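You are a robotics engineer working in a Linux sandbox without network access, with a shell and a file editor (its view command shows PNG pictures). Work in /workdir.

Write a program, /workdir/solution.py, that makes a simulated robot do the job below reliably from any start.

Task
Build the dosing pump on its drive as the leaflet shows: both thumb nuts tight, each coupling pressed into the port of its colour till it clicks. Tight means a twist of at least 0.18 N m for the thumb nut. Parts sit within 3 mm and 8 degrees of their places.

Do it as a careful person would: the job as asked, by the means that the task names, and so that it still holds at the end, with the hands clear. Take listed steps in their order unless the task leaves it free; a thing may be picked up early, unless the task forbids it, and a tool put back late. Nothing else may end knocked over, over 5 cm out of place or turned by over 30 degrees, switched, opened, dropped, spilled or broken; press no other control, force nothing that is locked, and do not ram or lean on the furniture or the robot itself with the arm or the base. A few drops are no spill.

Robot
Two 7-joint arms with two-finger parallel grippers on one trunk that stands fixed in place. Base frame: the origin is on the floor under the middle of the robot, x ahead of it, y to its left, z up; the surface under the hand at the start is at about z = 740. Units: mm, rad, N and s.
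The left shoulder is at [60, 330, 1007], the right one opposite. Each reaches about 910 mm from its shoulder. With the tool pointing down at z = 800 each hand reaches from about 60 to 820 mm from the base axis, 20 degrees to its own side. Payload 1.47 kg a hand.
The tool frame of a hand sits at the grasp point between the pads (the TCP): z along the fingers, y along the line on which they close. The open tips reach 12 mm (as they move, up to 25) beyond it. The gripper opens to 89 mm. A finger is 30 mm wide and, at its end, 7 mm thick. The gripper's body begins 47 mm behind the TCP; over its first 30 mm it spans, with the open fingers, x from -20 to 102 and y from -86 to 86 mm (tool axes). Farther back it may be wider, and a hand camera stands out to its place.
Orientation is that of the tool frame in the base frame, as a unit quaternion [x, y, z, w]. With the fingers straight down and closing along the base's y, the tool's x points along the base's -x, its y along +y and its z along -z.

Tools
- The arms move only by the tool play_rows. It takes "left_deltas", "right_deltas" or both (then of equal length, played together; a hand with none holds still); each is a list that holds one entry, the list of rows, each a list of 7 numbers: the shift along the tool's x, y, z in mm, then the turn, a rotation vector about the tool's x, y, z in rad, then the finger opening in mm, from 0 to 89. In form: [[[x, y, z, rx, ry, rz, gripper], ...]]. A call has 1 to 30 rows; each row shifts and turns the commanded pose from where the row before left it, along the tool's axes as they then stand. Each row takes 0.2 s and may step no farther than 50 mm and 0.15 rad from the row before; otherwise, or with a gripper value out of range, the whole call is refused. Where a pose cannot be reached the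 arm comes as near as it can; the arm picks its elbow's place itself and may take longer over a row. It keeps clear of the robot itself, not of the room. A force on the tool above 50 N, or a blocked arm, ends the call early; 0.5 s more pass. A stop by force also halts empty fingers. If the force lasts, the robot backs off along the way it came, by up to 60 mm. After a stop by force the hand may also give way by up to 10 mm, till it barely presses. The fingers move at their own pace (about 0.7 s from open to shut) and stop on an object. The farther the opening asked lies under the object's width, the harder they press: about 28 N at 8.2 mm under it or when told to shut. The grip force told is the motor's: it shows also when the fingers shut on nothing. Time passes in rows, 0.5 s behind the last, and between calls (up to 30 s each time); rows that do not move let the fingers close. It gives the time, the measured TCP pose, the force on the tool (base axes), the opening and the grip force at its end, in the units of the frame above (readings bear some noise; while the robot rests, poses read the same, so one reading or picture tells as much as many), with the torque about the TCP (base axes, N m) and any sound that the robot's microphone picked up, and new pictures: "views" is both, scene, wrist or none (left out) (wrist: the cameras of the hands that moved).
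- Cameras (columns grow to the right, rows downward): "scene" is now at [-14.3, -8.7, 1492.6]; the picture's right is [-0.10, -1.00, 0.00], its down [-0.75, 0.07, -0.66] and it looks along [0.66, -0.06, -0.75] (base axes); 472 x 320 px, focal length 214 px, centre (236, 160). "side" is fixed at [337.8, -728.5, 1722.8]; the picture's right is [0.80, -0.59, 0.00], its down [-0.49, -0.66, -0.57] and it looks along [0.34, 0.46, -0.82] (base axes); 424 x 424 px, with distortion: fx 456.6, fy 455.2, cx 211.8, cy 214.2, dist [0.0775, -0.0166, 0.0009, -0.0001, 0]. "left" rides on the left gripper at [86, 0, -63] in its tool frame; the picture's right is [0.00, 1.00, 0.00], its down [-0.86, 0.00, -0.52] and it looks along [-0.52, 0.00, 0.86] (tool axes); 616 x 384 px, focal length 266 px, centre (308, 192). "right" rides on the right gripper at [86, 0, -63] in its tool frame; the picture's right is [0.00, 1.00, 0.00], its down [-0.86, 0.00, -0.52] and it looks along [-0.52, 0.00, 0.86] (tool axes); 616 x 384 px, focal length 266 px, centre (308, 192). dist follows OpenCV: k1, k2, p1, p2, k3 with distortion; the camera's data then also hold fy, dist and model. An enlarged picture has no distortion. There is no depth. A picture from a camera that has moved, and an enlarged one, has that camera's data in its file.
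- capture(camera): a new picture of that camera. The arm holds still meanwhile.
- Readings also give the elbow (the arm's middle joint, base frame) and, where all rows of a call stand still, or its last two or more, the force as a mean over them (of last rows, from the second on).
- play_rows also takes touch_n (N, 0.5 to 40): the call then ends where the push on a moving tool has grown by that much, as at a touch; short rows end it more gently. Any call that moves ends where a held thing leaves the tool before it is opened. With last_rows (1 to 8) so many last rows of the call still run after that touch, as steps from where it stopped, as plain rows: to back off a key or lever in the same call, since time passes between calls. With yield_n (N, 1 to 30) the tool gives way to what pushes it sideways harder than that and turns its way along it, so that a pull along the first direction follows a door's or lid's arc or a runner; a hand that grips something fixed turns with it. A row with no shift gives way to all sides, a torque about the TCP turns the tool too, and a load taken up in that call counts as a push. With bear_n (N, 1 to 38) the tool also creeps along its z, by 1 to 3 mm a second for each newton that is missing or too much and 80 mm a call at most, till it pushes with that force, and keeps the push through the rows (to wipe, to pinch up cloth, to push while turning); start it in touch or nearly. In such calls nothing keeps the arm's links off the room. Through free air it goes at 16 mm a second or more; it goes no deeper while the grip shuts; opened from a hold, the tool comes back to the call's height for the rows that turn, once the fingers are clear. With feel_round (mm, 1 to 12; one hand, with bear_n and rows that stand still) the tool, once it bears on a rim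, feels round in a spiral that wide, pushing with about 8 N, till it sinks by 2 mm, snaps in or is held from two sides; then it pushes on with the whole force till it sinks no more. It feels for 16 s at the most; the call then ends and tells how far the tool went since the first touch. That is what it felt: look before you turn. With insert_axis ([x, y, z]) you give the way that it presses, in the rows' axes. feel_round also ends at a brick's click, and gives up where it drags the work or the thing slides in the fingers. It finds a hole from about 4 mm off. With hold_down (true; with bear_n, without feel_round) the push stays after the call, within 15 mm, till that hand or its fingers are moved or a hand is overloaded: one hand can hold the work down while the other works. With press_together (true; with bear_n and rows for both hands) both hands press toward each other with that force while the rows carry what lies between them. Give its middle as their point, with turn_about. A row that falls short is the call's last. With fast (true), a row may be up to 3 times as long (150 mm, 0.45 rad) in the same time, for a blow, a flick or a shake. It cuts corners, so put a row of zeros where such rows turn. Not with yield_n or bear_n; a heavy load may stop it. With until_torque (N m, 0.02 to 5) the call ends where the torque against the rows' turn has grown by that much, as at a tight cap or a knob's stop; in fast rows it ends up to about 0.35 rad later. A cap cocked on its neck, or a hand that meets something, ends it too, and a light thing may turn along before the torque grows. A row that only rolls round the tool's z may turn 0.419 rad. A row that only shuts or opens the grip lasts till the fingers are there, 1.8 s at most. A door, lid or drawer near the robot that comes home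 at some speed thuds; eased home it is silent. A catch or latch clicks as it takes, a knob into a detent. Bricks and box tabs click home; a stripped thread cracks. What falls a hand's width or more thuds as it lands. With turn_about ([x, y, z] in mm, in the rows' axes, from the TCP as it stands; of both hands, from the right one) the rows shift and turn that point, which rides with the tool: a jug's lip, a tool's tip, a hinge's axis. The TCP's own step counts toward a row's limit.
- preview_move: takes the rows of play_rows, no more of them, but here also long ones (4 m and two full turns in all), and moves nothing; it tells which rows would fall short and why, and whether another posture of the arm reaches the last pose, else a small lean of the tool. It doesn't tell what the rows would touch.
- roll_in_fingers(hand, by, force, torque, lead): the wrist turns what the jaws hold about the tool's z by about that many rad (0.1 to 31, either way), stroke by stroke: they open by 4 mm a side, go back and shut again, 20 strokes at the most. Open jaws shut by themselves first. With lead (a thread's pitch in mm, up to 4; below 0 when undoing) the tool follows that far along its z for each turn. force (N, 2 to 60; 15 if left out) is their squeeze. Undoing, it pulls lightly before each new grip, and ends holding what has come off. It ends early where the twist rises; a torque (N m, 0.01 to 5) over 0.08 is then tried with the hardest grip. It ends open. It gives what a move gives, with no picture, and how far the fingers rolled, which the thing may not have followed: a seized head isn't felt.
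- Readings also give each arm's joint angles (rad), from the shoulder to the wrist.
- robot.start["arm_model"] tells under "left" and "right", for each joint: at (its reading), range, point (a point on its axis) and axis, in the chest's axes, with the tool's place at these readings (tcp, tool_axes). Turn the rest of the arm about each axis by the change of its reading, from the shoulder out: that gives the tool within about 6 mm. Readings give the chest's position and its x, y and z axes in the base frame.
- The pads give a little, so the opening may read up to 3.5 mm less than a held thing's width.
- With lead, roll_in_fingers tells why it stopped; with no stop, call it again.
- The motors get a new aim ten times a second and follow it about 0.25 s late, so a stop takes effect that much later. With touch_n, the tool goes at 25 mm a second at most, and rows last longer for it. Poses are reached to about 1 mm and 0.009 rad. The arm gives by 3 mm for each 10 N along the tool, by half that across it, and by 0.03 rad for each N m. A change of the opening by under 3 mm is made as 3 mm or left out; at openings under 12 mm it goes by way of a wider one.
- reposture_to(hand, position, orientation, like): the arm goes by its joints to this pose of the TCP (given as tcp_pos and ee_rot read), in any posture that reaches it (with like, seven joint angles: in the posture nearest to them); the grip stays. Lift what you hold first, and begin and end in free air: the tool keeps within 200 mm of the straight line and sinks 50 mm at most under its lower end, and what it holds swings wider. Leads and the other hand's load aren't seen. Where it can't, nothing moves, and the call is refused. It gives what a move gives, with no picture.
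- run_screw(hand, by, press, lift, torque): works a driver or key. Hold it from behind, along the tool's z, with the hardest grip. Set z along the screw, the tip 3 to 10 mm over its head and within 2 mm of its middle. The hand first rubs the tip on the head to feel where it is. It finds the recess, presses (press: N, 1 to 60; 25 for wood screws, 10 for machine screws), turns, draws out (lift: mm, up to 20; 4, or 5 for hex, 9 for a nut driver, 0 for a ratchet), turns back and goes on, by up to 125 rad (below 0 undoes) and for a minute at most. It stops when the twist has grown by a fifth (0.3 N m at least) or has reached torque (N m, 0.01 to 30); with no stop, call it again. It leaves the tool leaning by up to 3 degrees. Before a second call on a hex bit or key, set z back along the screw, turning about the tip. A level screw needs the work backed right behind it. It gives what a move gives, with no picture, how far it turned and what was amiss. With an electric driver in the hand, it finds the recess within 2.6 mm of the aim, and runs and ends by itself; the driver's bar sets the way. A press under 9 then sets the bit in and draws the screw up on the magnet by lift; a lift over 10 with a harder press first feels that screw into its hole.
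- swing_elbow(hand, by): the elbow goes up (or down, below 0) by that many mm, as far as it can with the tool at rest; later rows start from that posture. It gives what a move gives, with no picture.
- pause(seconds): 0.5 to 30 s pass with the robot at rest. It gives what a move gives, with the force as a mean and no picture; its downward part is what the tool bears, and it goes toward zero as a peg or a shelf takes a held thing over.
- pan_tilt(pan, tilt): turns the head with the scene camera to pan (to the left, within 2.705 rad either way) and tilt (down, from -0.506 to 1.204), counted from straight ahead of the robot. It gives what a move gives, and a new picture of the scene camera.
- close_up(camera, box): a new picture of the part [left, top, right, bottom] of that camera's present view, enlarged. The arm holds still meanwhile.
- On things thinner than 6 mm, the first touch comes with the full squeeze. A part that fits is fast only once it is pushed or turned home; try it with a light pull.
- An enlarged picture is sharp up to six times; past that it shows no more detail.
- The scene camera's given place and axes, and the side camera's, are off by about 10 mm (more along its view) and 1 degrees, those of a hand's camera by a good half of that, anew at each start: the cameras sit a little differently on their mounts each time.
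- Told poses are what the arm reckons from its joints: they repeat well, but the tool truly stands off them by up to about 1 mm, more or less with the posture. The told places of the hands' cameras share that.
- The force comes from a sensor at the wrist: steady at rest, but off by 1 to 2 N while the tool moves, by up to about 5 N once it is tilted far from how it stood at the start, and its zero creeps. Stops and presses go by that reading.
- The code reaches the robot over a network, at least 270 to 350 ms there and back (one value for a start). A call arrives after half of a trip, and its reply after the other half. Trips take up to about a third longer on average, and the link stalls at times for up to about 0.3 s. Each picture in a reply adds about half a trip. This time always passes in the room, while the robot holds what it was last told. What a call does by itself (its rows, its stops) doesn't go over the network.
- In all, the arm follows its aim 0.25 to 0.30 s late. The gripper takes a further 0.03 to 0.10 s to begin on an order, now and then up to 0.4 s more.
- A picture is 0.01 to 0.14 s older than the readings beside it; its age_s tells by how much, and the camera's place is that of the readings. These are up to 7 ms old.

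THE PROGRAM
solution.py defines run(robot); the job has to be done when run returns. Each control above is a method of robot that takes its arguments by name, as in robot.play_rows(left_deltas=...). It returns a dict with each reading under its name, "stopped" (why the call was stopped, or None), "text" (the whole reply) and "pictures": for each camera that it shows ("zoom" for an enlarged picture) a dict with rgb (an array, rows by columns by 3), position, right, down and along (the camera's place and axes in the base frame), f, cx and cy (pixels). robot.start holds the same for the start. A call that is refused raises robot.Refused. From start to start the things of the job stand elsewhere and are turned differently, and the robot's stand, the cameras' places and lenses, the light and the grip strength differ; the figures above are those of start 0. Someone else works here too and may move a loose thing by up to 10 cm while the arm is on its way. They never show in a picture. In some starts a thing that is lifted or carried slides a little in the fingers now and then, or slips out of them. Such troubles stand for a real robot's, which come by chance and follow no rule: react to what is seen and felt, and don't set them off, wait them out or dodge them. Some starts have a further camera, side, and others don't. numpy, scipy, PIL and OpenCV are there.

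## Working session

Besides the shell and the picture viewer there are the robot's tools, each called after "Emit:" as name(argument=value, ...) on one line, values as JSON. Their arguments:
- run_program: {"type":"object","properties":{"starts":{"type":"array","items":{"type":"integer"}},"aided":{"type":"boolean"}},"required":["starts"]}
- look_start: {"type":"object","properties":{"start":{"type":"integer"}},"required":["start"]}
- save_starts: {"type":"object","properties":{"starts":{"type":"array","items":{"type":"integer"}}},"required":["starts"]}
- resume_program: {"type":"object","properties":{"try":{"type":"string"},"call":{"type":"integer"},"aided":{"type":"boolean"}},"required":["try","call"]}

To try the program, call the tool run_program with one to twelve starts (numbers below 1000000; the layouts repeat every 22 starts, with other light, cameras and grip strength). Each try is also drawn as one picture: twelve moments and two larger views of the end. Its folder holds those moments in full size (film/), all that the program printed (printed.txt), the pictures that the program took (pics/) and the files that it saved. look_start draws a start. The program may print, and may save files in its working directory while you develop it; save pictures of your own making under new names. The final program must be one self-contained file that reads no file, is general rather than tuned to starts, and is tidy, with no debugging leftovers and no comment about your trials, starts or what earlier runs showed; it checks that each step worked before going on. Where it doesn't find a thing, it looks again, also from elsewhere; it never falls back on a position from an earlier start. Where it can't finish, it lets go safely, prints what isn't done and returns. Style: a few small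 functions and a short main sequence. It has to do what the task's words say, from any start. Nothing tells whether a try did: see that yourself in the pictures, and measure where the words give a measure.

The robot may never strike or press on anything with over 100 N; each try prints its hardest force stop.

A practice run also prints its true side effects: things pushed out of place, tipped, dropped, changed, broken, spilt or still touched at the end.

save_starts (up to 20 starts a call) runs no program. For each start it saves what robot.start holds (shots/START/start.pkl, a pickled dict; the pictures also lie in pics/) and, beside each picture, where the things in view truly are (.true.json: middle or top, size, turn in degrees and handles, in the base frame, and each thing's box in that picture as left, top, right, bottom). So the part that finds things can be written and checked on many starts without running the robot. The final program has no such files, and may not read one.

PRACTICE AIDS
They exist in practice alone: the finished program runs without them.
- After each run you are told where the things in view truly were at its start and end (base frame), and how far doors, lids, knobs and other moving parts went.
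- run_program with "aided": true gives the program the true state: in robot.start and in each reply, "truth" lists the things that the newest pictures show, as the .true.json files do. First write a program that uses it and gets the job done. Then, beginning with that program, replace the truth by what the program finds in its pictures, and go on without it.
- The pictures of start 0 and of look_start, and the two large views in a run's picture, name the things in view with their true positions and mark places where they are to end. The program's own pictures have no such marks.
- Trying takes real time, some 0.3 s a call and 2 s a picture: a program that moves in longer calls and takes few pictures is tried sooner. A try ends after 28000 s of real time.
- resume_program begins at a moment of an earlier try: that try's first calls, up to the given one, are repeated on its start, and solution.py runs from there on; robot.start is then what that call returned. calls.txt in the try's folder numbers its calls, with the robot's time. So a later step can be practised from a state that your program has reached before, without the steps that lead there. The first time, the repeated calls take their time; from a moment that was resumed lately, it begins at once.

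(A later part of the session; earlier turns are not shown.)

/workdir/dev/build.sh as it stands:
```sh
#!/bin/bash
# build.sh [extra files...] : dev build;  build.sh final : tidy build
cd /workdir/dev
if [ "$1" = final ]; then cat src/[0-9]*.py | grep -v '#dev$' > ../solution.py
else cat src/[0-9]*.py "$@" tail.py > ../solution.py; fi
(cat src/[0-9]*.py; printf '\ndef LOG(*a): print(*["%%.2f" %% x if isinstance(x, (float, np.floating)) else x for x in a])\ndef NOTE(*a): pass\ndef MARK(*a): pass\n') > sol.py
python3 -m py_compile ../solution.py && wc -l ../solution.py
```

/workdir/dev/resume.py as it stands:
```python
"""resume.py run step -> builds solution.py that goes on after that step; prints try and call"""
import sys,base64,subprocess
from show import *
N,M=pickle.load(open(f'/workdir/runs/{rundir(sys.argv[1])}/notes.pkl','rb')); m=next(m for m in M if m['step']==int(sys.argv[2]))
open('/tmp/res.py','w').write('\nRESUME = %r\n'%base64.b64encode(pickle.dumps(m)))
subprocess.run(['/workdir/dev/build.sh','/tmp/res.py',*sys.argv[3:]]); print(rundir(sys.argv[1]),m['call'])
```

```bash
cd /workdir; cat dev/src/1_geometry.py dev/src/2_vision.py
```

```text
"""Builds the dosing pump on its drive.

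Every part has a solid model. The hand cameras find the parts by their colours and measure them by
fitting the models' edges. A part is gripped in a way that fits both where it lies and where it goes,
is measured again in the fingers together with its seat, and is lowered under a force guard.
Lengths are in mm, angles in rad, and poses are 4 x 4 matrices in the base frame.
"""
from contextlib import suppress
from dataclasses import dataclass, replace
from functools import cached_property, reduce
from itertools import product

import cv2
import numpy as np
from numpy.linalg import inv, norm
from scipy.ndimage import binary_erosion, maximum_filter1d
from scipy.spatial.transform import Rotation

DEG = np.pi / 180
TABLE = 740
NONE, WOOD, DARK, GREY, BLUE, RED, ORANGE, CREAM = range(8)


class Trouble(Exception):
    """A step did not work."""


# ---------------------------------------------------------------- geometry

def pose(xyz=(0, 0, 0), turn=(0, 0, 0)):
    T = np.eye(4)
    T[:3, :3], T[:3, 3] = Rotation.from_rotvec(turn).as_matrix(), xyz
    return T


def yawed(angle, xyz=(0, 0, 0)):
    return pose(xyz, (0, 0, angle))


def raised(T, height):
    return pose((0, 0, height)) @ T


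def apply(T, points):
    return np.asarray(points) @ T[:3, :3].T + T[:3, 3]


def turn_of(T):
    return Rotation.from_matrix(T[:3, :3]).as_rotvec()


def unit(v):
    return v / (norm(v, axis=-1, keepdims=True) + 1e-12)


def angle_about(axis, a, b):
    return np.arctan2((np.cross(a, b) * axis).sum(-1), (a * b).sum(-1))


def arc(r, start=0, end=360, at=(0, 0), n=None):
    n = n or int(abs(end - start) / 7.5)
    a = np.linspace(start, end, n + 1)[:n + (end - start < 360)] * DEG
    return np.c_[np.cos(a), np.sin(a)] * r + at


def rect(x0, x1, y0, y1, r=0):
    corners = [(x1 - r, y1 - r), (x0 + r, y1 - r), (x0 + r, y0 + r), (x1 - r, y0 + r)]
    return np.vstack([arc(r, 90 * i, 90 * i + 90, c, 6) if r else c for i, c in enumerate(corners)])


def loft(*levels):
    """A solid through outlines at rising heights; falling heights make a hole."""
    return np.array([np.c_[xy, np.full(len(xy), z)] for xy, z in levels], float)


def prism(xy, z0, z1):
    return loft((xy, z0), (xy, z1))


def lathe(*profile, at=(0, 0)):
    return loft(*((arc(r, at=at), z) for r, z in profile))


def tube(path, r, z):
    across = unit(np.gradient(path, axis=0))[:, ::-1] * (-1, 1)
    return np.array([np.c_[p + arc(r)[:, :1] * a, z + arc(r)[:, 1]] for p, a in zip(path, across)])


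class Shape:
    """Coloured solids, kept as edge samples, as voxels and as points on their skin."""

    def __init__(self, *coloured, cell=0.5):
        self.cell = cell
        solids = [(colour, solid) for colour, *group in coloured for solid in group]
        columns = zip(*(self.mesh_edges(solid) for _, solid in solids))
        start, end, left, right = (np.vstack(column) for column in columns)
        length = norm(end - start, axis=1)
        count = np.maximum(1, np.round(length / 1.2)).astype(int)
        k = np.repeat(np.arange(len(start)), count)
        share = np.concatenate([(np.arange(n) + 0.5) / n for n in count])
        self.points = start[k] + share[:, None] * (end - start)[k]
        self.tangents, self.lengths = unit(end - start)[k], (length / count)[k]
        self.normals = left[k], right[k]
        self.crease = (left[k] * right[k]).sum(1) < 0.9
        self.box = np.array(list(product(*zip(start.min(0), start.max(0)))))
        self.middle, self.origin = self.box.mean(0), start.min(0) - 2 * cell
        voxels = np.zeros(((start.max(0) - self.origin)[::-1] / cell + 4).astype(int), np.uint8)
        for colour, solid in solids:
            for z, outline in self.slices((solid - self.origin) / self.cell):
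                cv2.fillPoly(voxels[z], [np.round(outline * 16).astype(np.int32)], colour, shift=4)
        self.core = binary_erosion(voxels)
        coarse = voxels[::2, ::2, ::2]
        skin = np.nonzero((coarse > 0) & ~binary_erosion(coarse))
        self.skin, self.colours = np.c_[skin[::-1]] * 2 * self.cell + self.origin, coarse[skin]

    @staticmethod
    def mesh_edges(rings):
        """Both ends of each edge and the normals of the faces beside it."""
        after = np.roll(rings, -1, 1)
        walls = unit(np.cross(after[1:] - rings[:-1], rings[1:] - after[:-1]))
        caps = unit(np.cross(rings, after).sum(1, keepdims=True)) * np.ones_like(rings)
        faces = np.concatenate([-caps[:1], walls, caps[-1:]])
        pairs = (rings, rings[:-1]), (after, rings[1:]), (faces[:-1], walls), (faces[1:], np.roll(walls, 1, 1))
        return [np.concatenate(pair).reshape(-1, 3) for pair in pairs]

    @staticmethod
    def slices(rings):
        if np.ptp(rings[0, :, 2]) > 1e-6:
            for j in range(rings.shape[1]):
                facing = rings[::-1, rings.shape[1] // 2 - j, :2]
                yield round(rings[0, j, 2]), np.vstack([rings[:, j, :2], facing])
            return
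        for a, b in zip(rings[:-1], rings[1:]):
            low, high = sorted((a[0, 2], b[0, 2]))
            for z in range(int(np.ceil(low - 1e-6)), int(high + 1e-6) + 1) if high > low else ():
                yield z, (a + (b - a) * (z - a[0, 2]) / (b[0, 2] - a[0, 2]))[:, :2]

    def holds(self, points):
        i = np.clip(np.round((points - self.origin) / self.cell), 0, np.array(self.core.shape[::-1]) - 1)
        return self.core[tuple(np.moveaxis(i.astype(int), -1, 0)[::-1])]

    def edges_from(self, eye):
        a, b = ((n * (eye - self.points)).sum(1) > 0 for n in self.normals)
        return np.flatnonzero(np.where(self.crease, a | b, a != b))


# ---------------------------------------------------------------- the parts
# A part's origin lies at its bottom, on the axis of the shaft or pin; x points to the housing's arc.

DECK, BARB = 55, 32.9
STUDS = [(0, 58), (0, -58)]
PINS = arc(23, 45, 405, n=4)
PORTS = {"inlet coupling": (-59, 30), "outlet coupling": (-59, -30)}
FLANGE = np.vstack([arc(4, 180, 270, (-38.8, -65.7), 6), arc(4, 270, 360, (9.9, -65.7), 6),
                    arc(53.3, -74.8, 74.8, n=30), arc(4, 0, 90, (9.9, 65.7), 6), arc(4, 90, 180, (-38.8, 65.7), 6)])


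def square(half, r=0):
    return rect(-half, half, -half, half, r)


def holes(r, height, places):
    return (NONE, *(lathe((r, height), (r, 0), at=p) for p in places))


def coupling(colour):
    body = lathe((7.7, 0), (8.3, 0.6), (8.3, 17.3), (7.7, 17.9), (3.5, 17.9), (3.5, 22),
                 (4.5, 22), (3.15, 27), (4.5, 27), (3.15, BARB))
    return Shape((GREY, lathe((2.9, -13.9), (3.9, -12.9), (3.9, 0))), (colour, body))


SHAPES = {
    "drive": Shape(
        (DARK, prism(rect(-12, 12, -100, 100), 0, 4)),
        (GREY, prism(rect(-85.5, 63.5, -77.7, 77.7), 0, DECK - 0.2),
         loft((square(3.7), DECK), (square(3.7), DECK + 16.4), (square(2.4), DECK + 17.9)),
         *(lathe((2.8, DECK), (2.8, DECK + 46.5), (2, DECK + 47.3), at=p) for p in STUDS)),
        (DARK, *(prism(rib, DECK, DECK + 4.4) for rib in (
            rect(-78, -75, -19.7, 19.7), rect(-72.5, -48.9, 51.5, 55), rect(-72.5, -48.9, -55, -51.5))))),
    "rotor": Shape(
        (DARK, lathe((32, 0), (32, 3.4)), prism(square(7.3, 2), 3.4, 20.2),
         *(lathe((2.45, 3.4), (2.45, 24.8), (1.3, 26), at=p) for p in PINS)),
        (NONE, prism(square(4.45), 20.2, 0))),
    "roller": Shape(
        (ORANGE, lathe((8.5, 0), (8.9, 0.4), (8.9, 15.6), (8.5, 16))),
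        (NONE, lathe((4.1, 16), (2.75, 14.8), (2.75, 1.2), (4.1, 0)))),
    "plate": Shape(
        (GREY, prism(square(23.4, 7.1), 0, 3.6), lathe((7.9, 3.6), (7.9, 17.7), (6, 20))), holes(3.1, 3.6, PINS)),
    "housing": Shape(
        (BLUE, prism(np.vstack([FLANGE, (-42.8, 42.5), arc(42.5, 90, -90, n=36), (-42.8, -42.5)]), 0, 27)),
        holes(3.4, 27, STUDS)),
    "cassette": Shape(
        (CREAM, tube(np.vstack([(-45, -37.3), arc(37.3, -90, 90), (-45, 37.3)]), 4, 11.8)),
        (DARK, prism(rect(-72.8, -45, -50, 50, 3), 0, 23.4)),
        *((c, lathe((12.5, 23), (12.5, 24), at=p)) for c, p in zip((BLUE, RED), PORTS.values())),
        holes(3.95, 24, PORTS.values())),
    "cover": Shape(
        (GREY, prism(FLANGE, 0, 5.1)), (DARK, lathe((14.6, 5.1), (14.6, 20))),
        holes(3.4, 5.1, STUDS), holes(8.9, 20, [(0, 0)])),
    "nut": Shape((DARK, lathe((7.3, 0), (7.3, 6), (12.65, 6), (12.3, 17))), holes(3.15, 17, [(0, 0)])),
    "inlet coupling": coupling(BLUE),
    "outlet coupling": coupling(RED),
    "holder": Shape((GREY, prism(rect(-20, 20, -50, 50, 3), 0, 22)), holes(4.8, 22, [(0, 28), (0, -28)])),
    "leaflet": Shape((GREY, loft((rect(0, 130, -210, 210), 0), (rect(126, 130, -210, 210), 265))), cell=2),
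    "finger": Shape((DARK, prism(rect(-14.55, 14.55, -38, -1.05, 2.8), 0, 2),
                     prism(rect(-15.6, 15.6, -39, 0.3, 3.6), 2, 6.95),
                     prism(rect(-7.3, 7.3, -44, -7.65, 5.3), 6.95, 13.95))),
    "knuckle": Shape((DARK, loft((rect(-18, 18, -75, -40), 0), (rect(-18, 18, -75, -33), 8),
                                 (rect(-18, 18, -75, -33), 18), (rect(-18, 18, -75, -55), 42)))),
}


@dataclass(eq=False)
class Thing:
    kind: str
    pose: np.ndarray
    on: str = None

    @property
    def shape(self):
        return SHAPES[self.kind]

    @property
    def middle(self):
        return apply(self.pose, self.shape.middle)

    @property
    def round(self):
        return self.kind in ("roller", "nut", *PORTS)

    @property
    def lying(self):
        return abs(self.pose[2, 2]) < 0.8

    @property
    def upside_down(self):
        return self.pose[2, 2] < -0.8

    def moved(self, by):
        return replace(self, pose=by @ self.pose)


def tip_depth(opening):
    """How far the fingertips reach beyond the TCP."""
    return np.sqrt(55 ** 2 - (opening / 2 - 9) ** 2) - 29.6


def fingers(tool, opening, pieces=("finger", "knuckle")):
    upright = pose((0, opening / 2, tip_depth(opening)), (np.pi / 2, 0, 0)) @ pose(turn=(0, np.pi, 0))
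    return [Thing(piece, tool @ yawed(a) @ upright) for piece in pieces for a in (0, np.pi)]


# ---------------------------------------------------------------- pictures

SIGHT_STEPS = np.cumsum(np.linspace(0.4, 2.5, 70)) + 0.5
FINE = (1, 0.7, 0.5, 0.4, 0.3, 0.3)


def camera_pose(picture):
    axes = Rotation.from_matrix(np.c_[picture["right"], picture["down"], picture["along"]])
    return pose(picture["position"], axes.as_rotvec())


def shades(rgb):
    """How light, red and blue each pixel is on a log scale, and the same for the table's wood if enough of it shows."""
    r, g, b = np.log(cv2.GaussianBlur(np.float32(rgb), (0, 0), 0.8) + 8).transpose(2, 0, 1)
    shade, warm = np.array([(r + g + b) / 3, r - g, b - g]), (r - b > 0.3) & (g > 3.9)
    return shade, np.median(shade[:, warm], axis=1)[:, None, None] if warm.mean() > 0.12 else None


class View:
    """A picture with the pose of its camera, the fingers that stand in it and the shade of the table's wood."""

    def __init__(self, picture, camera, tool, opening, wood=0):
        self.rgb, self.f, self.wood = picture["rgb"], picture["f"], wood
        self.centre = np.array([picture["cx"], picture["cy"]]) - 0.5
        self.pose, self.eye, self.tool = camera, camera[:3, 3], tool
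        self.fingers = fingers(tool, opening)
        self.smoothed = {}

    @cached_property
    def colours(self):
        """Each pixel's colour class, judged against the wood of the table."""
        light, red, blue = shades(self.rgb)[0] - self.wood
        dull = blue - np.maximum(light, 0) / 4 > 0.1
        tests = {BLUE: (red < -0.28) & (blue > 0.45), RED: (red > 0.25) & (blue > 0.1), ORANGE: red > 0.14,
                 DARK: (light < -0.9) | dull & (light < -0.4), GREY: dull}
        return np.select(list(tests.values()), list(tests), WOOD).astype(np.uint8)

    def paint(self, thing):
        """The colour classes that a thing would show, and the share of it that is in the picture."""
        pixels = self.pixels(apply(thing.pose, thing.shape.skin))
        shown = self.within(pixels, 0)
        image = np.zeros(self.rgb.shape[:2], np.uint8)
        image[tuple(pixels[shown].round().astype(int).T[::-1])] = thing.shape.colours[shown]
        gap = int(4 * thing.shape.cell * self.f / norm(thing.middle - self.eye)) | 1
        return cv2.morphologyEx(image, cv2.MORPH_CLOSE, np.ones((gap, gap))), shown.mean()

    def pixels(self, points):
        p = apply(inv(self.pose), points)
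        return p[..., :2] / np.maximum(p[..., 2:], 1) * self.f + self.centre

    def on_plane(self, pixel, z):
        ray = self.pose[:3, :3] @ np.append((pixel - self.centre) / self.f, 1)
        return self.eye + ray * (z - self.eye[2]) / ray[2]

    def within(self, pixels, margin=3):
        return ((pixels > margin) & (pixels < np.array(self.rgb.shape[1::-1]) - 1 - margin)).all(-1)

    def visible(self, thing, others, outline=False):
        """The edge samples of a thing that neither it nor the others hide, or only those on its outline."""
        i = thing.shape.edges_from(apply(inv(thing.pose), self.eye))
        return i[self.in_sight(thing, thing.shape.points[i], others, outline)]

    def in_sight(self, thing, points, others, outline=False):
        points = apply(thing.pose, points)
        rays = points[:, None] + unit(self.eye - points)[:, None] * SIGHT_STEPS[:, None]
        clear = self.within(self.pixels(points))
        if outline:
            clear &= ~thing.shape.holds(apply(inv(thing.pose), 2 * points[:, None] - rays)).any(1)
        for other in [thing, *others, *self.fingers]:
            if norm(other.middle - thing.middle) < 250:
                clear[clear] = ~other.shape.holds(apply(inv(other.pose), rays[clear])).any(1)
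        return clear

    def project(self, thing, i):
        """Edge samples in space and in the picture, the way across them there, and the pixels to a mm."""
        points = apply(thing.pose, thing.shape.points[i])
        pixels = self.pixels(points)
        along = self.pixels(points + thing.shape.tangents[i] @ thing.pose[:3, :3].T * 0.1) - pixels
        return points, pixels, unit(along)[:, ::-1] * (1, -1), self.f / np.median(apply(inv(self.pose), points)[:, 2])

    def sample(self, pixels, blur):
        if blur not in self.smoothed:
            self.smoothed[blur] = cv2.GaussianBlur(np.sqrt(self.rgb + np.float32(8)) * 16, (0, 0), blur)
        return cv2.remap(self.smoothed[blur], np.float32(pixels), None, cv2.INTER_LINEAR,
                         borderMode=cv2.BORDER_REPLICATE)

    def nearest_edge(self, pixels, across, reach):
        """How far from each pixel, along the given direction, an edge lies, and how strong it is."""
        blur = max(0.8, round(reach / 6, 1))
        t, dt = np.linspace(-1.5 * reach - 1, 1.5 * reach + 1, 33, retstep=True)
        line, along = pixels[:, None] + t[:, None] * across[:, None], across[:, None, ::-1] * (1.5, -1.5)
        profile = sum(self.sample(line + k * along, blur) for k in (-1, 0, 1)) / 3
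        k = max(1, round(0.7 / dt))
        slope = norm(profile[:, 2 * k:] - profile[:, :-2 * k], axis=2) / (2 * k * dt) * (blur + 0.8)
        a, b, c, t = slope[:, :-2], slope[:, 1:-1], slope[:, 2:], t[k + 1:-k - 1]
        peaks = b * (b >= a) * (b > c)
        best = (np.minimum(peaks, 25 + 0.1 * peaks) * np.exp(-1.1 * (t / reach) ** 2)).argmax(1)
        a, b, c, strength = (v[np.arange(len(best)), best] for v in (a, b, c, peaks))
        return t[best] + dt * np.clip(0.5 * (a - c) / np.minimum(a - 2 * b + c, -1e-6), -1, 1), strength


def best_motion(sights, motions, slack, others=()):
    """Of the given motions, the one that brings the things' outlines within slack of the clearest edges."""
    motions, score = np.array(motions), np.zeros(len(motions))
    for view, thing in sights:
        i = view.visible(thing, others, outline=True)
        i = i[::len(i) // 200 + 1]
        if len(i):
            points, _, across, scale = view.project(thing, i)
            pixels = view.pixels(points @ motions[:, :3, :3].transpose(0, 2, 1) + motions[:, None, :3, 3])
            blur = max(0.8, round(slack * scale / 2, 1))
            a, b = (view.sample(pixels + k * blur * across, blur) for k in (-1, 1))
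            score += np.tanh(norm(a - b, axis=2) / 80) @ thing.shape.lengths[i]
    return motions[score.argmax()]


def edge_terms(view, thing, i, frame, reach):
    """Per edge sample: its error in mm, that error's slope over a motion in the frame, and its weight."""
    points, pixels, across, scale = view.project(thing, i)
    reach = max(reach, 1.5 / scale)
    error, strength = view.nearest_edge(pixels, across, reach * scale)
    slope = np.c_[across, -(across * (pixels - view.centre)).sum(1) / view.f]
    slope = slope @ view.pose[:3, :3].T @ frame[:3, :3]
    trust = np.minimum(strength / 20, 1) ** 2 * (strength > 4) / (1 + (2 * error / scale / reach) ** 2) ** 2
    return error / scale, np.c_[slope, np.cross(apply(inv(frame), points), slope)], trust, reach


def fit(sights, frame, spread, reaches, others=()):
    """The motion that lays the things' edges on those in their views, and the share of edges found.

    The spread tells how far that motion may go along and about the axes of the frame.
    """
    x, prior, found = np.zeros(6), 1 / np.square(spread), 0
    for n, reach in enumerate(reaches):
        motion = frame @ pose(x[:3], x[3:]) @ inv(frame)
        if n % 3 == 0:
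            samples = [view.visible(thing.moved(motion), others, reach > 2.5) for view, thing in sights]
        normal, gradient, found, total = np.diag(prior), -prior * x, 0, 1e-9
        for (view, thing), i in zip(sights, samples):
            if len(i):
                error, slope, trust, used = edge_terms(view, thing.moved(motion), i, frame, reach)
                lengths = thing.shape.lengths[i]
                weight = trust * lengths / 15 / (0.06 + 0.08 * used) ** 2
                normal, gradient = normal + slope.T * weight @ slope, gradient + slope.T @ (weight * error)
                found, total = found + trust @ lengths, total + lengths.sum()
        x = x + np.linalg.solve(normal, gradient)
    return frame @ pose(x[:3], x[3:]) @ inv(frame), found / total
```

```bash
cd /workdir; cat dev/src/3_arm.py dev/src/4_find.py
```

```text
# ---------------------------------------------------------------- the arms

DOWN = pose(turn=(0, np.pi, 0)) @ yawed(np.pi)
OPEN = 89


def lean_of(tool):
    """The turn that takes a tool from straight down to the way it points."""
    return unit(np.cross((0, 0, -1), tool[:3, 2])) * np.arccos(np.clip(-tool[2, 2], -1, 1))


def tool_pose(xyz, lean, heading):
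    return pose(xyz, lean) @ yawed(heading) @ DOWN


class Arm:
    def __init__(self, robot, name):
        self.robot, self.name, self.side = robot, name, 1 if name == "left" else -1
        start = robot.start
        self.shoulder = np.add(start["chest position"], start["arm_model"][name]["point"][0])
        self.opening, self.aim, self.calibrated = OPEN, np.eye(4), False
        self.load = self.held = self.origin = None
        self.failed, self.wood = [], 0
        self.note(start)
        self.lens = start["pictures"][name]
        self.told_mount = self.mount = inv(self.at) @ camera_pose(self.lens)

    def note(self, reply):
        """Take in a reply. Rows add up on the commanded pose, so that is tracked beside the read one."""
        reading = {key.removeprefix(self.name + "_"): value for key, value in reply.items()}
        self.at = pose(reading["tcp_pos"], Rotation.from_quat(reading["ee_rot"]).as_rotvec())
        self.width, self.force = reading["width"], np.array(reading["contact_force"])
        self.joints = reading["joint angles"]
        self.stopped, self.text = reply["stopped"], reply["text"]
        lag = inv(self.aim) @ self.at
        astray = self.stopped or norm(lag[:3, 3]) > 2 or norm(turn_of(lag)) > 0.02
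        self.aim = self.at if astray else self.aim @ pose(lag[:3, 3] / 5, turn_of(lag) / 5)
        if self.load and self.width < self.opening + 3:
            lost, self.load = self.load, None
            raise Trouble(f"the {lost.kind} slipped out of the fingers")
        if self.load:
            self.load.pose = self.at @ self.held

    @property
    def upright(self):
        return self.at[2, 2] < -0.7

    def hold(self, thing, where):
        """From now on the thing, which is there at present, rides with the tool."""
        self.load, self.held, thing.pose = thing, inv(self.at) @ where, where

    def rows(self, poses):
        steps = [inv(a) @ b for a, b in zip([self.aim, *poses], poses)]
        rows = [[*map(float, [*step[:3, 3], *turn_of(step), self.opening])] for step in steps]
        return {self.name + "_deltas": [rows]}

    def play(self, poses, **options):
        """Go through the poses; False where the robot ended that early."""
        for i in range(0, len(poses), 30):
            rows, self.aim = self.rows(poses[i:i + 30]), poses[i:i + 30][-1]
            self.note(self.robot.play_rows(**rows, **options))
            if self.stopped:
                return False
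        return True

    def posture(self, tools):
        """For each tool pose, the joint angles with the elbow on top, and how far the wrist is from the shoulder."""
        y, z = tools[:, :3, 1], tools[:, :3, 2]
        forearm = flange = tools[:, :3, 3] - 247 * z - self.shoulder
        for _ in range(5):
            hinge = unit(np.cross(forearm, z))
            wrist = flange + 76 * np.cross(hinge, z)
            stretch, out = norm(wrist, axis=1), np.arctan2(wrist[:, 1], wrist[:, 0])
            upper, lower = (np.arccos(np.clip((a * a + stretch ** 2 - b * b) / (2 * a * stretch), -1, 1)) + bend
                            for a, b, bend in ((297.6, 351.2, 0.178), (351.2, 297.6, 0.223)))
            rise = np.arcsin(wrist[:, 2] / stretch)
            forearm = np.c_[np.cos(rise - lower)[:, None] * np.c_[np.cos(out), np.sin(out)], np.sin(rise - lower)]
        roll = angle_about(forearm, np.c_[-np.sin(out), np.cos(out), 0 * out], hinge)
        joints = np.c_[out, np.pi / 2 - rise - upper, 0 * out, upper + lower, roll,
                       angle_about(hinge, forearm, z), angle_about(z, hinge, -y)]
        return joints * (-self.side) ** np.arange(1, 8), stretch

    def strain(self, tools):
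        """How near each tool pose takes the arm to the end of its reach, to a joint's end or to a singularity."""
        joints, stretch = self.posture(tools)
        _, shoulder, _, _, roll, bend, spin = joints.T
        spin = np.maximum(abs(spin), abs(self.twist(tools)[0]))
        near = np.maximum([(stretch - 600) / 28, (0.25 - shoulder) / 0.15, (0.55 - bend) / 0.15], 0)
        beyond = (stretch > 647) | (abs(roll) > 2.3) | (spin > 2.7)
        return (near ** 2).sum(0) + (roll / 1.75) ** 4 + (spin / 1.9) ** 4 + np.where(beyond, np.inf, 0)

    def twist(self, tool):
        """The tool's heading, counted from straight out of the shoulder, and that direction."""
        wrist = tool[..., :3, 3] - 247 * tool[..., :3, 2] - self.shoulder
        outward = np.arctan2(wrist[..., 1], wrist[..., 0])
        heading = np.arctan2(tool[..., 1, 0] + tool[..., 0, 1], tool[..., 0, 0] - tool[..., 1, 1])
        return (heading - outward + np.pi) % (2 * np.pi) - np.pi, outward

    def line(self, start, goal, step):
        a, b = (np.r_[T[:3, 3], lean_of(T), sum(self.twist(T))] for T in (start, goal))
        turn = norm(b[3:6] - a[3:6]) + abs(b[6] - a[6])
        n = int(max(norm(b[:3] - a[:3]) / step, turn / min(0.14, step / 100))) + 1
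        return [tool_pose(p[:3], p[3:6], p[6]) for p in np.linspace(a, b, n + 1)[1:]]

    def move(self, goal, step=30, **options):
        return self.play(self.line(self.aim, goal, step), **options)

    def swing(self, goal, like=None):
        """Go through free air to the goal, in a posture like the given one or else with the elbow on top."""
        like = like or self.posture(goal[None])[0][0].tolist()
        try:
            self.note(self.robot.reposture_to(hand=self.name, position=goal[:3, 3].tolist(), like=like,
                                              orientation=Rotation.from_matrix(goal[:3, :3]).as_quat().tolist()))
        except self.robot.Refused:
            LOG('refused swing')  #dev
            self.move(goal)

    def grip(self, opening):
        self.opening = opening
        self.play([self.aim] * 3)

    def push(self, force, rows=12, **options):
        """Bear straight down on what the tool touches."""
        self.play([self.aim] * rows, bear_n=force, insert_axis=(-self.at[2, :3]).tolist(), **options)

    def relax(self):
        """Make the present pose the commanded one, so that no push is left in the arm."""
        self.aim = self.at
        self.swing(self.at, list(self.joints))

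    def look(self, points=None, margin=8):
        """A view from the hand's camera, enlarged round the points if any are given."""
        if points is None:
            picture = self.robot.capture(camera=self.name)["pictures"][self.name]
            wood = shades(picture["rgb"])[1]
            self.wood = self.wood if wood is None else wood
        else:
            view, size = View(self.lens, self.at @ self.mount, self.at, OPEN), np.array(self.lens["rgb"].shape[1::-1])
            pixels = np.clip(view.pixels(points), 0, size)
            half = size / 2 * np.clip(((np.ptp(pixels, axis=0) + 2 * margin) / size).max(), 1 / 6, 1)
            middle = np.clip((pixels.min(0) + pixels.max(0)) / 2, half, size - half)
            box = np.r_[middle - half, middle + half].round(1).tolist()
            picture = self.robot.close_up(camera=self.name, box=box)["pictures"]["zoom"]
        tool = camera_pose(picture) @ inv(self.told_mount)
        return View(picture, tool @ self.mount, tool, self.width - (2 if self.load else 0), self.wood)

    def calibrate(self):
        """Learn how the camera really sits on the hand from where it sees the fingers."""
        sights = []
        for opening in (18, 50, OPEN):
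            self.grip(opening)
            tips = [(x, y * (opening / 2 + 14), tip_depth(opening) - z)
                    for x, y, z in product((-16, 16), (-1, 1), (0, 30))]
            view = self.look(apply(self.at, tips), 30)
            view.pose, view.eye, view.fingers = self.mount, self.mount[:3, 3], []
            sights += [(view, finger) for finger in fingers(np.eye(4), self.width, ["finger"])]
        shifts = product(range(-14, 15, 2), range(-14, 15, 2), range(-24, 25, 3))
        guess = best_motion(sights, [pose(self.mount[:3, :3] @ shift) for shift in shifts], 2)
        motion, found = fit([(view, finger.moved(guess)) for view, finger in sights], np.eye(4),
                            (5, 5, 5, 0.02, 0.02, 0.02), (3, 2, 1.5, 1, 1, 0.7, 0.5, 0.4, 0.3, 0.3, 0.3))
        LOG('calibrated', self.name, found)  #dev
        if found > 0.25:
            self.mount, self.calibrated = inv(motion @ guess) @ self.mount, True


# ---------------------------------------------------------------- finding things

# How well a colour class that is seen (columns) agrees with one that is expected (rows).
AGREE = np.array([[0, 0, 0, 0, 0, 0, 0],
                  [0.3, 1, -1, -1, -1, -1, -1],
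                  [0, -1, 1, 0.4, -1, -1, -1],
                  [0, -1, 0.3, 1, -1, -1, -1],
                  [0, -1, 0, 0, 1, -1, -1],
                  [0, -1, 0, 0, -1, 1, 0],
                  [0, -1, 0, -0.5, -1, 0, 1],
                  [0, 0.6, -1, 1, -1, -1, -1]])
# The least score of a thing that is found, and the least share of edges of a held part that is made out.
SURE, MADE_OUT = 0.88, 0.27
# For each kind, large ones first: how many there are, the colours to spot it by, the turn that leaves it alike.
KINDS = {"drive": (1, [GREY], 360), "leaflet": (1, [GREY], 360), "housing": (1, [BLUE], 360),
         "cassette": (1, [RED], 360), "cover": (1, [DARK], 360), "holder": (1, [GREY], 180),
         "rotor": (1, [DARK, GREY], 90), "plate": (1, [GREY], 90), "inlet coupling": (1, [BLUE], 360),
         "outlet coupling": (1, [RED], 360), "nut": (2, [DARK, GREY], 0), "roller": (4, [ORANGE], 0)}
# Turns that only the edges tell apart.
LOOK_ALIKE = {"drive": range(0, 360, 90), "rotor": range(-44, 45, 8), "lying nut": range(0, 360, 20)}


def resting(kind):
    """The ways a thing of this kind comes to rest on a flat top, the usual one first."""
    tips = {"roller": (0, 90), "nut": (0, 90, 48, 180), **dict.fromkeys(PORTS, (90,))}.get(kind, (0,))
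    poses = [pose(turn=(0, a * DEG, 0)) @ pose(-SHAPES[kind].middle * (0, 0, 1)) for a in tips]
    return [raised(T, -apply(T, SHAPES[kind].points)[:, 2].min()) for T in poses]


def unexplained(view, known, kind=None):
    """The view's colour classes without what the fingers and the known things cover.

    If a kind is given, the pump's parts count as ground, and its colours are kept where they are not theirs too.
    """
    def painted(things):
        return reduce(lambda below, above: np.where(above, above, below), (view.paint(thing)[0] for thing in things))

    def near(mask):
        return cv2.dilate(np.uint8(mask), np.ones((3, 3))) > 0

    colours, ground = view.colours, [thing for thing in known if kind and thing.kind != "leaflet"]
    if ground:
        expected = painted(ground)
        colours = np.where(near(expected), WOOD, colours)
        for colour in np.unique(SHAPES[kind].colours):
            colours = np.where(view.colours == colour, np.where(near(expected == colour), NONE, colour), colours)
    return np.where(near(painted(thing for thing in [*known, *view.fingers] if thing not in ground)), NONE, colours)


def shows(view, thing, others):
    """The share of a thing's visible skin that has the thing's colours in the view."""
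    step = len(thing.shape.skin) // 1500 + 1
    skin, colours = thing.shape.skin[::step], thing.shape.colours[::step]
    seen = view.in_sight(thing, skin, others)
    x, y = view.pixels(apply(thing.pose, skin[seen])).round().astype(int).T
    weight = np.bincount(colours[seen])[colours[seen]] ** -0.5
    return np.maximum(AGREE[colours[seen], view.colours[y, x]], 0) @ weight / (weight.sum() + 1e-9)


def match(view, colours, thing, search):
    """How well a thing agrees with the colours when shifted by up to so many pixels, and the shifted thing."""
    image, shown = view.paint(thing)
    inner, outer = (cv2.dilate(image, np.ones((n, n))) > 0 for n in (5, 11))
    image[outer & ~inner] = WOOD
    y, x = (v[::len(v) // 400 + 1] for v in np.nonzero(image))
    if len(x) < 20:
        return 0, thing
    expected = image[y, x]
    weight = np.bincount(expected)[expected] ** -0.5
    shifts = np.array(list(product(range(-search, search + 1, search // 8 + 1), repeat=2)))
    seen = np.pad(colours, search)[y + search + shifts[:, 1:], x + search + shifts[:, :1]]
    scores = AGREE[expected, seen] @ weight / weight.sum()
    shift = shifts[scores > scores.max() - 0.01].mean(0)
    place = view.on_plane(view.pixels(thing.middle) + shift, thing.middle[2])
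    return scores.max() * shown, thing.moved(pose(place - thing.middle))


def best(results):
    return max(results, key=lambda result: result[0])


def spot(kind, rest, view, colours, ground):
    """Everything in a view that might be a thing of this kind resting that way on the ground, with its score."""
    _, classes, alike = KINDS[kind]
    _, _, stats, centres = cv2.connectedComponentsWithStats(np.uint8(np.isin(colours, classes)))
    patch = apply(rest, SHAPES[kind].skin[np.isin(SHAPES[kind].colours, classes)])
    footprint = np.unique(patch[:, :2].round(), axis=0)
    anchor = np.r_[footprint.mean(0), np.percentile(patch[:, 2], 70)]
    turns = range(0, 360 if Thing(kind, rest).lying else alike or 1, 10)
    for area, centre in zip(stats[1:, cv2.CC_STAT_AREA], centres[1:]):
        ray = view.on_plane(centre, np.arange(TABLE + 110, TABLE - 1, -1)[:, None] + anchor[2])
        level = ground[cells(ray)][np.argmax(ground[cells(ray)] >= ray[:, 2] - anchor[2] - 0.5)]
        place = view.on_plane(centre, level + anchor[2])
        scale = view.f / max(1, (place - view.eye) @ view.pose[:3, 2])
        if 0.3 < area / scale ** 2 / len(footprint) < 3.5:
            tries = [Thing(kind, yawed(a * DEG, place) @ pose(-anchor) @ rest) for a in turns]
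            yield best(match(view, colours, thing, int(area ** 0.5 / 4) + 2) for thing in tries)


def settle(thing, views, others, reaches=(5, 4, 3, 2, 1.5, 1), height=0.3):
    """The share of a thing's edges found in the views, and the thing fitted to them on its level top."""
    spread = (5, 5, height, 1e-3, 1e-3, 1e-3 if thing.round and not thing.lying else 0.2)
    motion, found = fit([(view, thing) for view in views], pose(thing.middle), spread, reaches, others)
    return found, thing.moved(motion)


def rate(thing, views, maps, known):
    """How well a thing, once fitted, agrees with the views in its edges and colours, and the fitted thing."""
    rated = []
    for turn in LOOK_ALIKE.get(f"lying {thing.kind}" if thing.lying else thing.kind, [0]):
        found, fitted = settle(thing.moved(yawed(turn * DEG, thing.middle) @ pose(-thing.middle)), views, known)
        scores = [match(*pair, fitted, 1)[0] for pair in zip(views, maps)]
        rated.append((found + max(scores) + min(0, *scores), fitted))
    return best(rated)


def distinct(results):
    """The scored things, the best first, without those that stand in the place of a better one."""
    kept = []
    for score, thing in sorted(results, key=lambda result: -result[0]):
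        if all(norm(thing.middle - other.middle) > 12 for _, other in kept):
            kept.append((score, thing))
    return kept


def candidates(kind, views, known, on_things):
    """What might be a thing of this kind beside the known ones, or also on them, with its score."""
    maps = [unexplained(view, known, kind if on_things else None) for view in views]
    ground, = relief(known if on_things else [], TABLE, [0])
    rated = []
    for n, rest in enumerate(resting(kind)):
        spotted = [result for pair in zip(views, maps) for result in spot(kind, rest, *pair, ground)]
        for _, thing in distinct(result for result in spotted if result[0] > 0.3):
            score, thing = rate(thing, views, maps, known)
            rated.append((score - 0.05 * (n > 0), thing))
    LOG('  find', kind, [(round(float(s), 2), t.middle.round().tolist(), round(t.pose[2, 2])) for s, t in sorted(rated, key=lambda r: -r[0])][:7])  #dev
    return rated


def find(kind, views, known, on_things=False):
    """The further things of this kind that the views show, the clearest first."""
    return [thing for score, thing in distinct(candidates(kind, views, known, on_things)) if score > SURE]


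def find_near(thing, arm, others):
    """The thing as an arm's camera shows it; weaker evidence will do where it is expected."""
    views, on_things = [arm.look(apply(thing.pose, thing.shape.box), 25), arm.look()], thing.middle[2] > TABLE + 20
    maps = [unexplained(view, others, thing.kind if on_things else None) for view in views]
    score, seen = rate(thing, views, maps, others)
    LOG('  seen', score, seen.middle, seen.middle - thing.middle)  #dev
    rated = [(score + 0.1, seen), *candidates(thing.kind, views, others, on_things)]
    score, seen = best((score + 0.25 * (norm(seen.middle - thing.middle) < 6), seen) for score, seen in rated)
    for v in views: NOTE('hover', v, [seen] + others)  #dev
    if score < SURE:
        raise Trouble(f"the {thing.kind} is not where it was")
    return seen


def find_leaflet(views, drive):
    """The leaflet stands somewhere behind the drive, and mostly outside the views."""
    leaflet, maps = Thing("leaflet", drive.pose @ pose((235, 0, 0))), [unexplained(v, [drive]) for v in views]
    for search in (64, 24, 7):
        leaflet = best(match(*pair, leaflet, search) for pair in zip(views, maps))[1]
    return settle(leaflet, views, [], (20, 15, 10, 8, 6, 4, 3))[1]
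```

```bash
cd /workdir; cat dev/src/5_plan.py dev/tail.py dev/brief.py dev/d.sh; ls runs | tail -20; df -h /workdir | tail -1
```

```text
# ---------------------------------------------------------------- choosing a grip

# Where each kind is gripped: x, y, the way the jaws close (None for any), the width, from and to what height.
GRIPS = {"rotor": [(0, 0, a, 51, 7, 25) for a in (45, 135)],
         "roller": [(0, 0, None, 18, 3.5, 15.5)],
         "plate": [(0, 0, None, 16, 8, 18)],
         "housing": [(-20, y, 90, 27.5, 10, 27) for y in (-56.2, 56.2)]
         + [(46.7 * np.cos(a * DEG), 46.7 * np.sin(a * DEG), a, 13.6, 10, 27) for a in (-50, -25, 0, 25, 50)],
         "cassette": [(-59, 0, 0, 28, 8.5, 23.5)],
         "cover": [(0, 0, None, 30, 7.5, 19.5)],
         "nut": [(0, 0, None, 25.7, 6, 16.5)],
         **dict.fromkeys(PORTS, [(0, 0, None, 16.8, 3, 17.5), (0, 0, None, 9, 22, 28)])}
LEANS = (0, -10, 10, -15, 15, -25, 20, 25, 30, 40)
PICK_GAP, RELEASE_GAP = 9, 5
MARGINS, CRAMPED = (1, 3, 5, 10), (np.inf, 6, 1.5, 0.3)
LINE_OF_SIGHT = np.linspace((16, 0, -10), (86, 0, -108), 12)
GRID = np.array([(0, -1000), (1300, 800)])


def block(x0, x1, y, z0, z1, step):
    """Points on the faces of a box."""
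    axes = [np.linspace(a, b, int((b - a) / step) + 2) for a, b in ((x0, x1), (-y, y), (z0, z1))]
    points = np.array(list(product(*axes)))
    return points[((points == points.min(0)) | (points == points.max(0))).any(1)]


def hand_points(opening):
    """Points on the fingers, the gripper, its camera and the wrist, in the tool's frame."""
    pieces = [apply(f.pose, f.shape.points[::5] if f.kind == "finger" else f.shape.skin[::70])
              for f in fingers(np.eye(4), opening)]
    return np.vstack([*pieces, block(-20, 20, opening / 2 + 42, -80, -47, 10), block(60, 104, 18, -85, -47, 10),
                      block(-55, 55, 55, -290, -85, 30)])


def relief(things, level, margins):
    """For each margin, a map of the greatest height within that distance."""
    top = np.full(GRID[1] - GRID[0], level, np.float32)
    for thing in things:
        points = apply(thing.pose, thing.shape.skin)
        np.maximum.at(top, cells(points), points[:, 2])
    top = cv2.morphologyEx(top, cv2.MORPH_CLOSE, np.ones((5, 5)))
    discs = [cv2.getStructuringElement(cv2.MORPH_ELLIPSE, (2 * m + 1,) * 2) for m in margins]
    return [cv2.dilate(top, disc) for disc in discs]


def cells(points):
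    index = np.clip(points[..., :2] - GRID[0] + 0.5, 0, GRID[1] - GRID[0] - 1).astype(int)
    return index[..., 0], index[..., 1]


def overlaps(tools, points, maps):
    """For each map and tool pose, how far the points that ride with the tool dip under the map."""
    points = points @ tools[:, :3, :3].transpose(0, 2, 1) + tools[:, None, :3, 3]
    index = cells(points)
    return np.array([(top[index] - points[..., 2]).max(1) for top in maps])


def pose_costs(arm, tools, opening, maps, rise):
    """How awkward each tool pose is, for the arm and for the room round the hand."""
    shape, tools = tools.shape[:-2], tools.reshape(-1, 4, 4)
    cost, points = np.maximum(arm.strain(tools), arm.strain(raised(tools, rise))), hand_points(opening)
    for i in np.array_split(np.flatnonzero(np.isfinite(cost)), len(cost) // 1000 + 1):
        cost[i] += np.where(overlaps(tools[i], points, maps).T > -0.5, CRAMPED, 0).sum(1)
        cost[i] += 4 * (overlaps(tools[i], LINE_OF_SIGHT, maps[:1])[0] > 0)
    for failed in arm.failed:
        cost += 8 * (norm((tools - failed)[:, :3] * (30, 30, 30, 1), axis=(1, 2)) < 15)
    return cost.reshape(shape)


def sites(thing):
    """Where a thing can be pinched as it lies: the line that the pads touch, ways to close, width, tip height."""
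    bottom, axis = apply(thing.pose, thing.shape.points)[:, 2].min(), thing.pose[:3, 2]
    along = np.arctan2(axis[1], axis[0]) + np.array([0, np.pi])
    for x, y, way, width, low, high in GRIPS[thing.kind]:
        line = apply(thing.pose, [(x, y, z) for z in np.arange(low, high)])
        if thing.lying:
            yield from ((line, along + np.pi / 2, width, bottom + height) for height in (2, 5))
        else:
            ways = np.arange(0, 360, 15) if way is None else np.array([way, way + 180])
            yield line, np.arctan2(*thing.pose[1::-1, 0]) + ways * DEG, width, max(line[:, 2].min(), bottom + 2)
    if thing.lying:
        yield thing.middle + np.outer(range(-3, 4), (0, 0, 1)), along, np.ptp(thing.shape.box[:, 2]), bottom + 2


def fingertips(point, way, lean, offset, height):
    """The pose of the tips of fingers that close that way over a point, leaning and set off along the pads."""
    depth = (12.2 + offset * np.sign(lean)) * abs(np.sin(lean * DEG)) + 6.4 * np.cos(lean * DEG) + 3.6
    pivot = yawed(way - np.pi / 2, (*point[:2], height + depth))
    return pivot @ pose(turn=(0, -lean * DEG, 0)) @ DOWN @ pose((-offset, 0, 10))


def grips(thing):
    """Ways to grip a thing as it lies: per width, the tool's poses in the thing's frame and how poorly each holds."""
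    body = apply(thing.pose, thing.shape.points[::7])
    for line, ways, width, tip_height in sites(thing):
        tools, costs = [], []
        for way, lean, offset in product(ways, LEANS, (0, -4, 4, -8, 8, -11, 11)):
            tips = fingertips(line.mean(0), way, lean, offset, tip_height)
            x, _, z = apply(inv(tips), line).T
            touching = np.sum((abs(x) < 14) & (z < -2))
            x, y, z = apply(inv(tips), body).T
            if touching > 3 and not np.any((abs(x) < 16) & (z < 0) & (abs(abs(y) - width / 2 - 4.5) < 2.5)):
                tools.append(tips @ pose((0, 0, -tip_depth(width))))
                costs.append((lean / 20) ** 2 + (offset / 7) ** 2 + 6 / touching + 4 * (width < 10))
        if tools:
            yield width, inv(thing.pose) @ np.array(tools), np.array(costs)


@dataclass
class Plan:
    """A carry from start to goal, both poses of the part. The grip is the tool's pose in the part's frame."""
    cost: float = np.inf
    arm: Arm = None
    width: float = 0
    grip: np.ndarray = None
    start: np.ndarray = None
    goal: np.ndarray = None


def cheapest(plans):
    return min(plans, key=lambda plan: plan.cost)


def plans(arms, thing, starts, goals, goal_costs, maps):
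    """For each of the thing's start poses, the best plan to carry it to one of the goals."""
    starts, goals, found = np.array(starts), np.array(goals), [Plan()] * len(starts)
    for arm, (width, held, costs) in product(arms, grips(thing)):
        picks = costs + pose_costs(arm, starts[:, None] @ held, width + PICK_GAP, maps, 45)
        usable = np.isfinite(picks).any(0)
        if usable.any():
            picks, held = picks[:, usable], held[usable]
            places = pose_costs(arm, goals[:, None] @ held, width + RELEASE_GAP, maps, 20) + np.c_[goal_costs]
            for n, total in enumerate(picks + places.min(0)):
                j = total.argmin()
                plan = Plan(total[j], arm, width, held[j], starts[n], goals[places[:, j].argmin()])
                found[n] = cheapest([found[n], plan])
    return found


def nudges(arms, thing, others):
    """Ways to push a thing into the open with the back of the shut fingers: merit, arm, tool pose and shift."""
    *maps, crowded = relief(others, TABLE, [*MARGINS, 30])
    body = apply(thing.pose, thing.shape.points[::7])
    core, bottom = 0.8 * body + 0.2 * thing.middle + (0, 0, 2), body[:, 2].min()
    for angle, far in product(np.arange(0, 360, 15) * DEG, (25, 50, 80)):
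        way = yawed(angle)[:3, 0]
        path, end = np.array([pose(way * s) for s in np.linspace(0, far, 9)]), core + way * far
        if overlaps(path[1:], core, maps[:1]).max() > 0 or maps[0][cells(end)].min() < bottom - 3:
            continue
        behind = thing.middle + way * (((body - thing.middle) @ way).min() - 18)
        choices = product((angle, angle + np.pi), (0, -20, 20, -35, 35), (0, -8, 8, -13, 13), bottom + np.array([3, 6]))
        tips = np.array([fingertips(behind, *choice) for choice in choices])
        x, _, z = np.transpose([apply(inv(T), body) for T in tips], (2, 0, 1))
        met = np.mean((abs(x) < 15) & (z < 0), axis=1)
        tools = tips @ pose((0, 0, -tip_depth(0)))
        for arm in arms:
            costs = pose_costs(arm, path[::4, None] @ tools, 0, maps, 45).max(0) + 1 / (met + 1e-3) ** 2
            total = costs.min() + 20 * np.mean(crowded[cells(end)] > end[:, 2]) + far / 40
            if np.isfinite(total):
                yield -total, arm, tools[costs.argmin()], way * (far + 8)


# ---------------------------------------------------------------- dev recorder
import pickle as _pickle, time as _time, traceback as _tb
np.set_printoptions(precision=2, suppress=True, linewidth=170)
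class _Rec:
    def __init__(s, robot):
        s._r, s.Refused, s.start, s.log, s.notes, s.marks = robot, robot.Refused, robot.start, [], [], []
        s.log.append(('start', {}, s.pack(robot.start)))
    @staticmethod
    def pack(r):
        r = dict(r)
        if 'pictures' in r:
            r['pictures'] = {k: {**p, 'rgb': cv2.imencode('.png', p['rgb'])[1]} for k, p in r['pictures'].items()}
        return r
    def __getattr__(s, name):
        def call(**kw):
            try:
                r = getattr(s._r, name)(**kw)
            except s.Refused as e:
                s.log.append((name, kw, str(e))); raise
            s.log.append((name, kw, s.pack(r)))
            for p in r.get('pictures', {}).values(): _IDS[id(p['rgb'])] = len(s.log) - 1
            s.last = r
            return r
        return call
_run, _IDS, _LINES = run, {}, []
REC = None
def LOG(*a):
    _LINES.append(' '.join(['[%d]' % (len(REC.log) - 1)] + ['%.2f' % x if isinstance(x, (float, np.floating)) else str(x) for x in a]))
def NOTE(tag, view, things):
    REC.notes.append(dict(tag=tag, wood=view.wood, call=_IDS.get(id(view.rgb)), pose=view.pose, tool=view.tool, fingers=[(f.kind, f.pose) for f in view.fingers], things=[(t.kind, t.pose.copy(), t.on) for t in things]))
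def MARK(bench, step):
    REC.marks.append(dict(call=len(REC.log) - 1, step=step, things=[(t.kind, t.pose.copy(), t.on) for t in bench.things], arms=[{k: v for k, v in vars(a).items() if k not in ('robot', 'load', 'lens')} | {'lens': {k: v for k, v in a.lens.items() if k != 'rgb'}} for a in bench.arms], busy=[a.name for a in bench.busy]))
def run(robot):
    global REC
    REC = _Rec(robot); t = _time.process_time()
    try:
        _run(REC)
    except Exception:
        LOG(_tb.format_exc()); print(_tb.format_exc()[-300:])
    finally:
        _pickle.dump(REC.log, open('log.pkl', 'wb'))
        _pickle.dump((REC.notes, REC.marks), open('notes.pkl', 'wb'))
        open('dev.txt', 'w').write('\n'.join(_LINES) + '\n')
        print('calls', len(REC.log), 'cpu %.0f' % (_time.process_time() - t))
SKIP = 0
if 'RESUME' in globals():
    import base64 as _b
    _M = _pickle.loads(_b.b64decode(RESUME)); SKIP = _M['step'] + 1
    def _init(s, robot):
        s.arms = []
        for d in _M['arms']:
            a = Arm.__new__(Arm); vars(a).update(d); a.robot = robot; a.load = None; a.failed = []; a.calibrated = True; a.wood = d.get("wood", 0)
            a.lens = {**d['lens'], 'rgb': np.zeros((384, 616, 3), np.uint8)}; s.arms.append(a)
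        s.things = [Thing(*t) for t in _M['things']]; s.busy = {a for a in s.arms if a.name in _M['busy']}
    Bench.__init__ = _init
    _survey = Bench.survey
    def _once(s, *w):
        Bench.survey = _survey
    Bench.survey = _once
"""brief.py RUN: troubles, odd stops and weak values of each start of a run"""
import sys,glob,re,pickle
for d in sorted(glob.glob(f'/workdir/runs/{int(sys.argv[1]):03d}_start*')):
    T=open(d+'/dev.txt').read().split('\n'); out=[]; feels=0
    for l in T:
        if 'TROUBLE' in l or 'BRUSHED' in l or 'pinched' in l or 'nudge' in l or 'refused' in l or 'Error' in l: out.append(l[:90])
        m=re.search(r'\] (\S+( coupling)?) \[.* (left|right) cost (\S+) width (\S+) lean (\S+) (\S+)',l)
        if m:
            kind=m[1]
            if float(m[4])>12: out.append(l[:100])
        m=re.search(r'inspect edges (\S+) colours (\S+) height (\S+)',l)
        if m and float(m[1])*float(m[2])<.22: out.append(l[:70])
        m=re.search(r' load (\S+)',l)
        if m and float(m[1])<.3: out.append(l[:22]+kind)
        m=re.search(r'rotor off (\S+)',l)
        if m and abs(float(m[1]))>2.5: out.append(l)
        m=re.search(r'press (\S+) .*\[.* (\S+)\] .*snap',l)
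        if m: out.append(f'snap {m[1]}@{m[2]}')
        if ' feel ' in l: out.append('f:'+kind[:3])
    print(d.split('/')[-1],' | '.join(' '.join(o.split()) for o in out))
#!/bin/bash
# d.sh RUNDIR from to : condensed dev.txt
awk -v a=${2:-0} -v b=${3:-99999} '{n=substr($1,2)+0} n>=a&&n<=b' /workdir/runs/$1*/dev.txt | grep -v 'seat \|find holder\|miss \|inspect edges 0.[01]\|change' | sed 's/\(load [^]]*\][^]]*\]\).*/\1/; s/  */ /g; s/\.0,/,/g; s/\.0\]/]/g; s/\(seated [^ ]*\).*/\1/; s/\(\.[0-9]\)[0-9]\([] ]\)/\1\2/g' | cut -c1-${W:-110}
030_start3
031_start19
032_start20
032_start21
032_start22
032_start23
032_start24
032_start26
033_start22
034_start22
035_start22
036_start22
037_start22
038_start22
039_start25
040_start25
041_start24
042_start24
043_start24
044_start24
/dev/vda        252G  2.9G   79G   4% /
```

```bash
cd /workdir/dev; ls ../runs/032_start24; python3 resume.py 32_24 8 x_tip.py
```

```text
calls.txt
dev.txt
film.png
log.pkl
notes.pkl
printed.txt
solution.py
1564 ../solution.py
032_start24 175
```

Emit:
resume_program(try="032_start24", call=175)

```text
start 24: the program ran to its end; ended at 1155 s after 146 calls; force stops 0; side effects: none; picture: runs/045_start24/film.png
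truly, at the start (base frame, mm): pump rotor middle [576.0, 47.0, 753.0], turned 179.0 degrees; pump roller middle [564.0, 147.0, 748.0], turned 25.0 degrees; pump roller middle [479.0, -50.0, 748.0], turned 80.0 degrees; pump roller middle [652.0, 0.0, 748.0], turned -41.0 degrees; pump roller middle [566.0, 110.0, 748.0], turned 93.0 degrees; rotor plate middle [506.0, 263.0, 750.0], turned 176.0 degrees; pump housing middle [530.0, -366.0, 753.0], turned -23.0 degrees; tube cassette middle [513.0, -543.0, 752.0], turned -80.0 degrees; pump cover middle [818.0, -450.0, 750.0], turned -179.0 degrees; thumb nut middle [437.0, 72.0, 749.0], turned -135.0 degrees; thumb nut middle [703.0, -57.0, 749.0], turned -95.0 degrees; inlet coupling middle [716.0, -234.0, 748.0], turned -26.0 degrees; outlet coupling middle [764.0, 178.0, 748.0], turned 116.0 degrees; coupling holder middle [720.0, 120.0, 751.0], turned -90.0 degrees
truly, at the end (base frame, mm): pump rotor middle [610.0, -160.0, 808.0], turned 177.0 degrees; pump roller middle [625.0, -176.0, 807.0], turned -69.0 degrees; pump roller middle [627.0, -145.0, 807.0], turned 92.0 degrees; pump roller middle [593.0, -175.0, 807.0], turned 72.0 degrees; pump roller middle [595.0, -143.0, 807.0], turned -2.0 degrees; rotor plate middle [611.0, -159.0, 826.0], turned 177.0 degrees; pump housing middle [615.0, -159.0, 808.0], turned -90.0 degrees; tube cassette middle [595.0, -159.0, 807.0], turned -90.0 degrees; pump cover middle [616.0, -159.0, 832.0], turned -90.0 degrees; thumb nut middle [610.0, -218.0, 835.0], turned -18.0 degrees; thumb nut middle [610.0, -102.0, 835.0], turned -115.0 degrees; inlet coupling middle [716.0, -234.0, 748.0], turned -26.0 degrees; outlet coupling middle [764.0, 178.0, 748.0], turned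 116.0 degrees
calls 147 cpu 64
```

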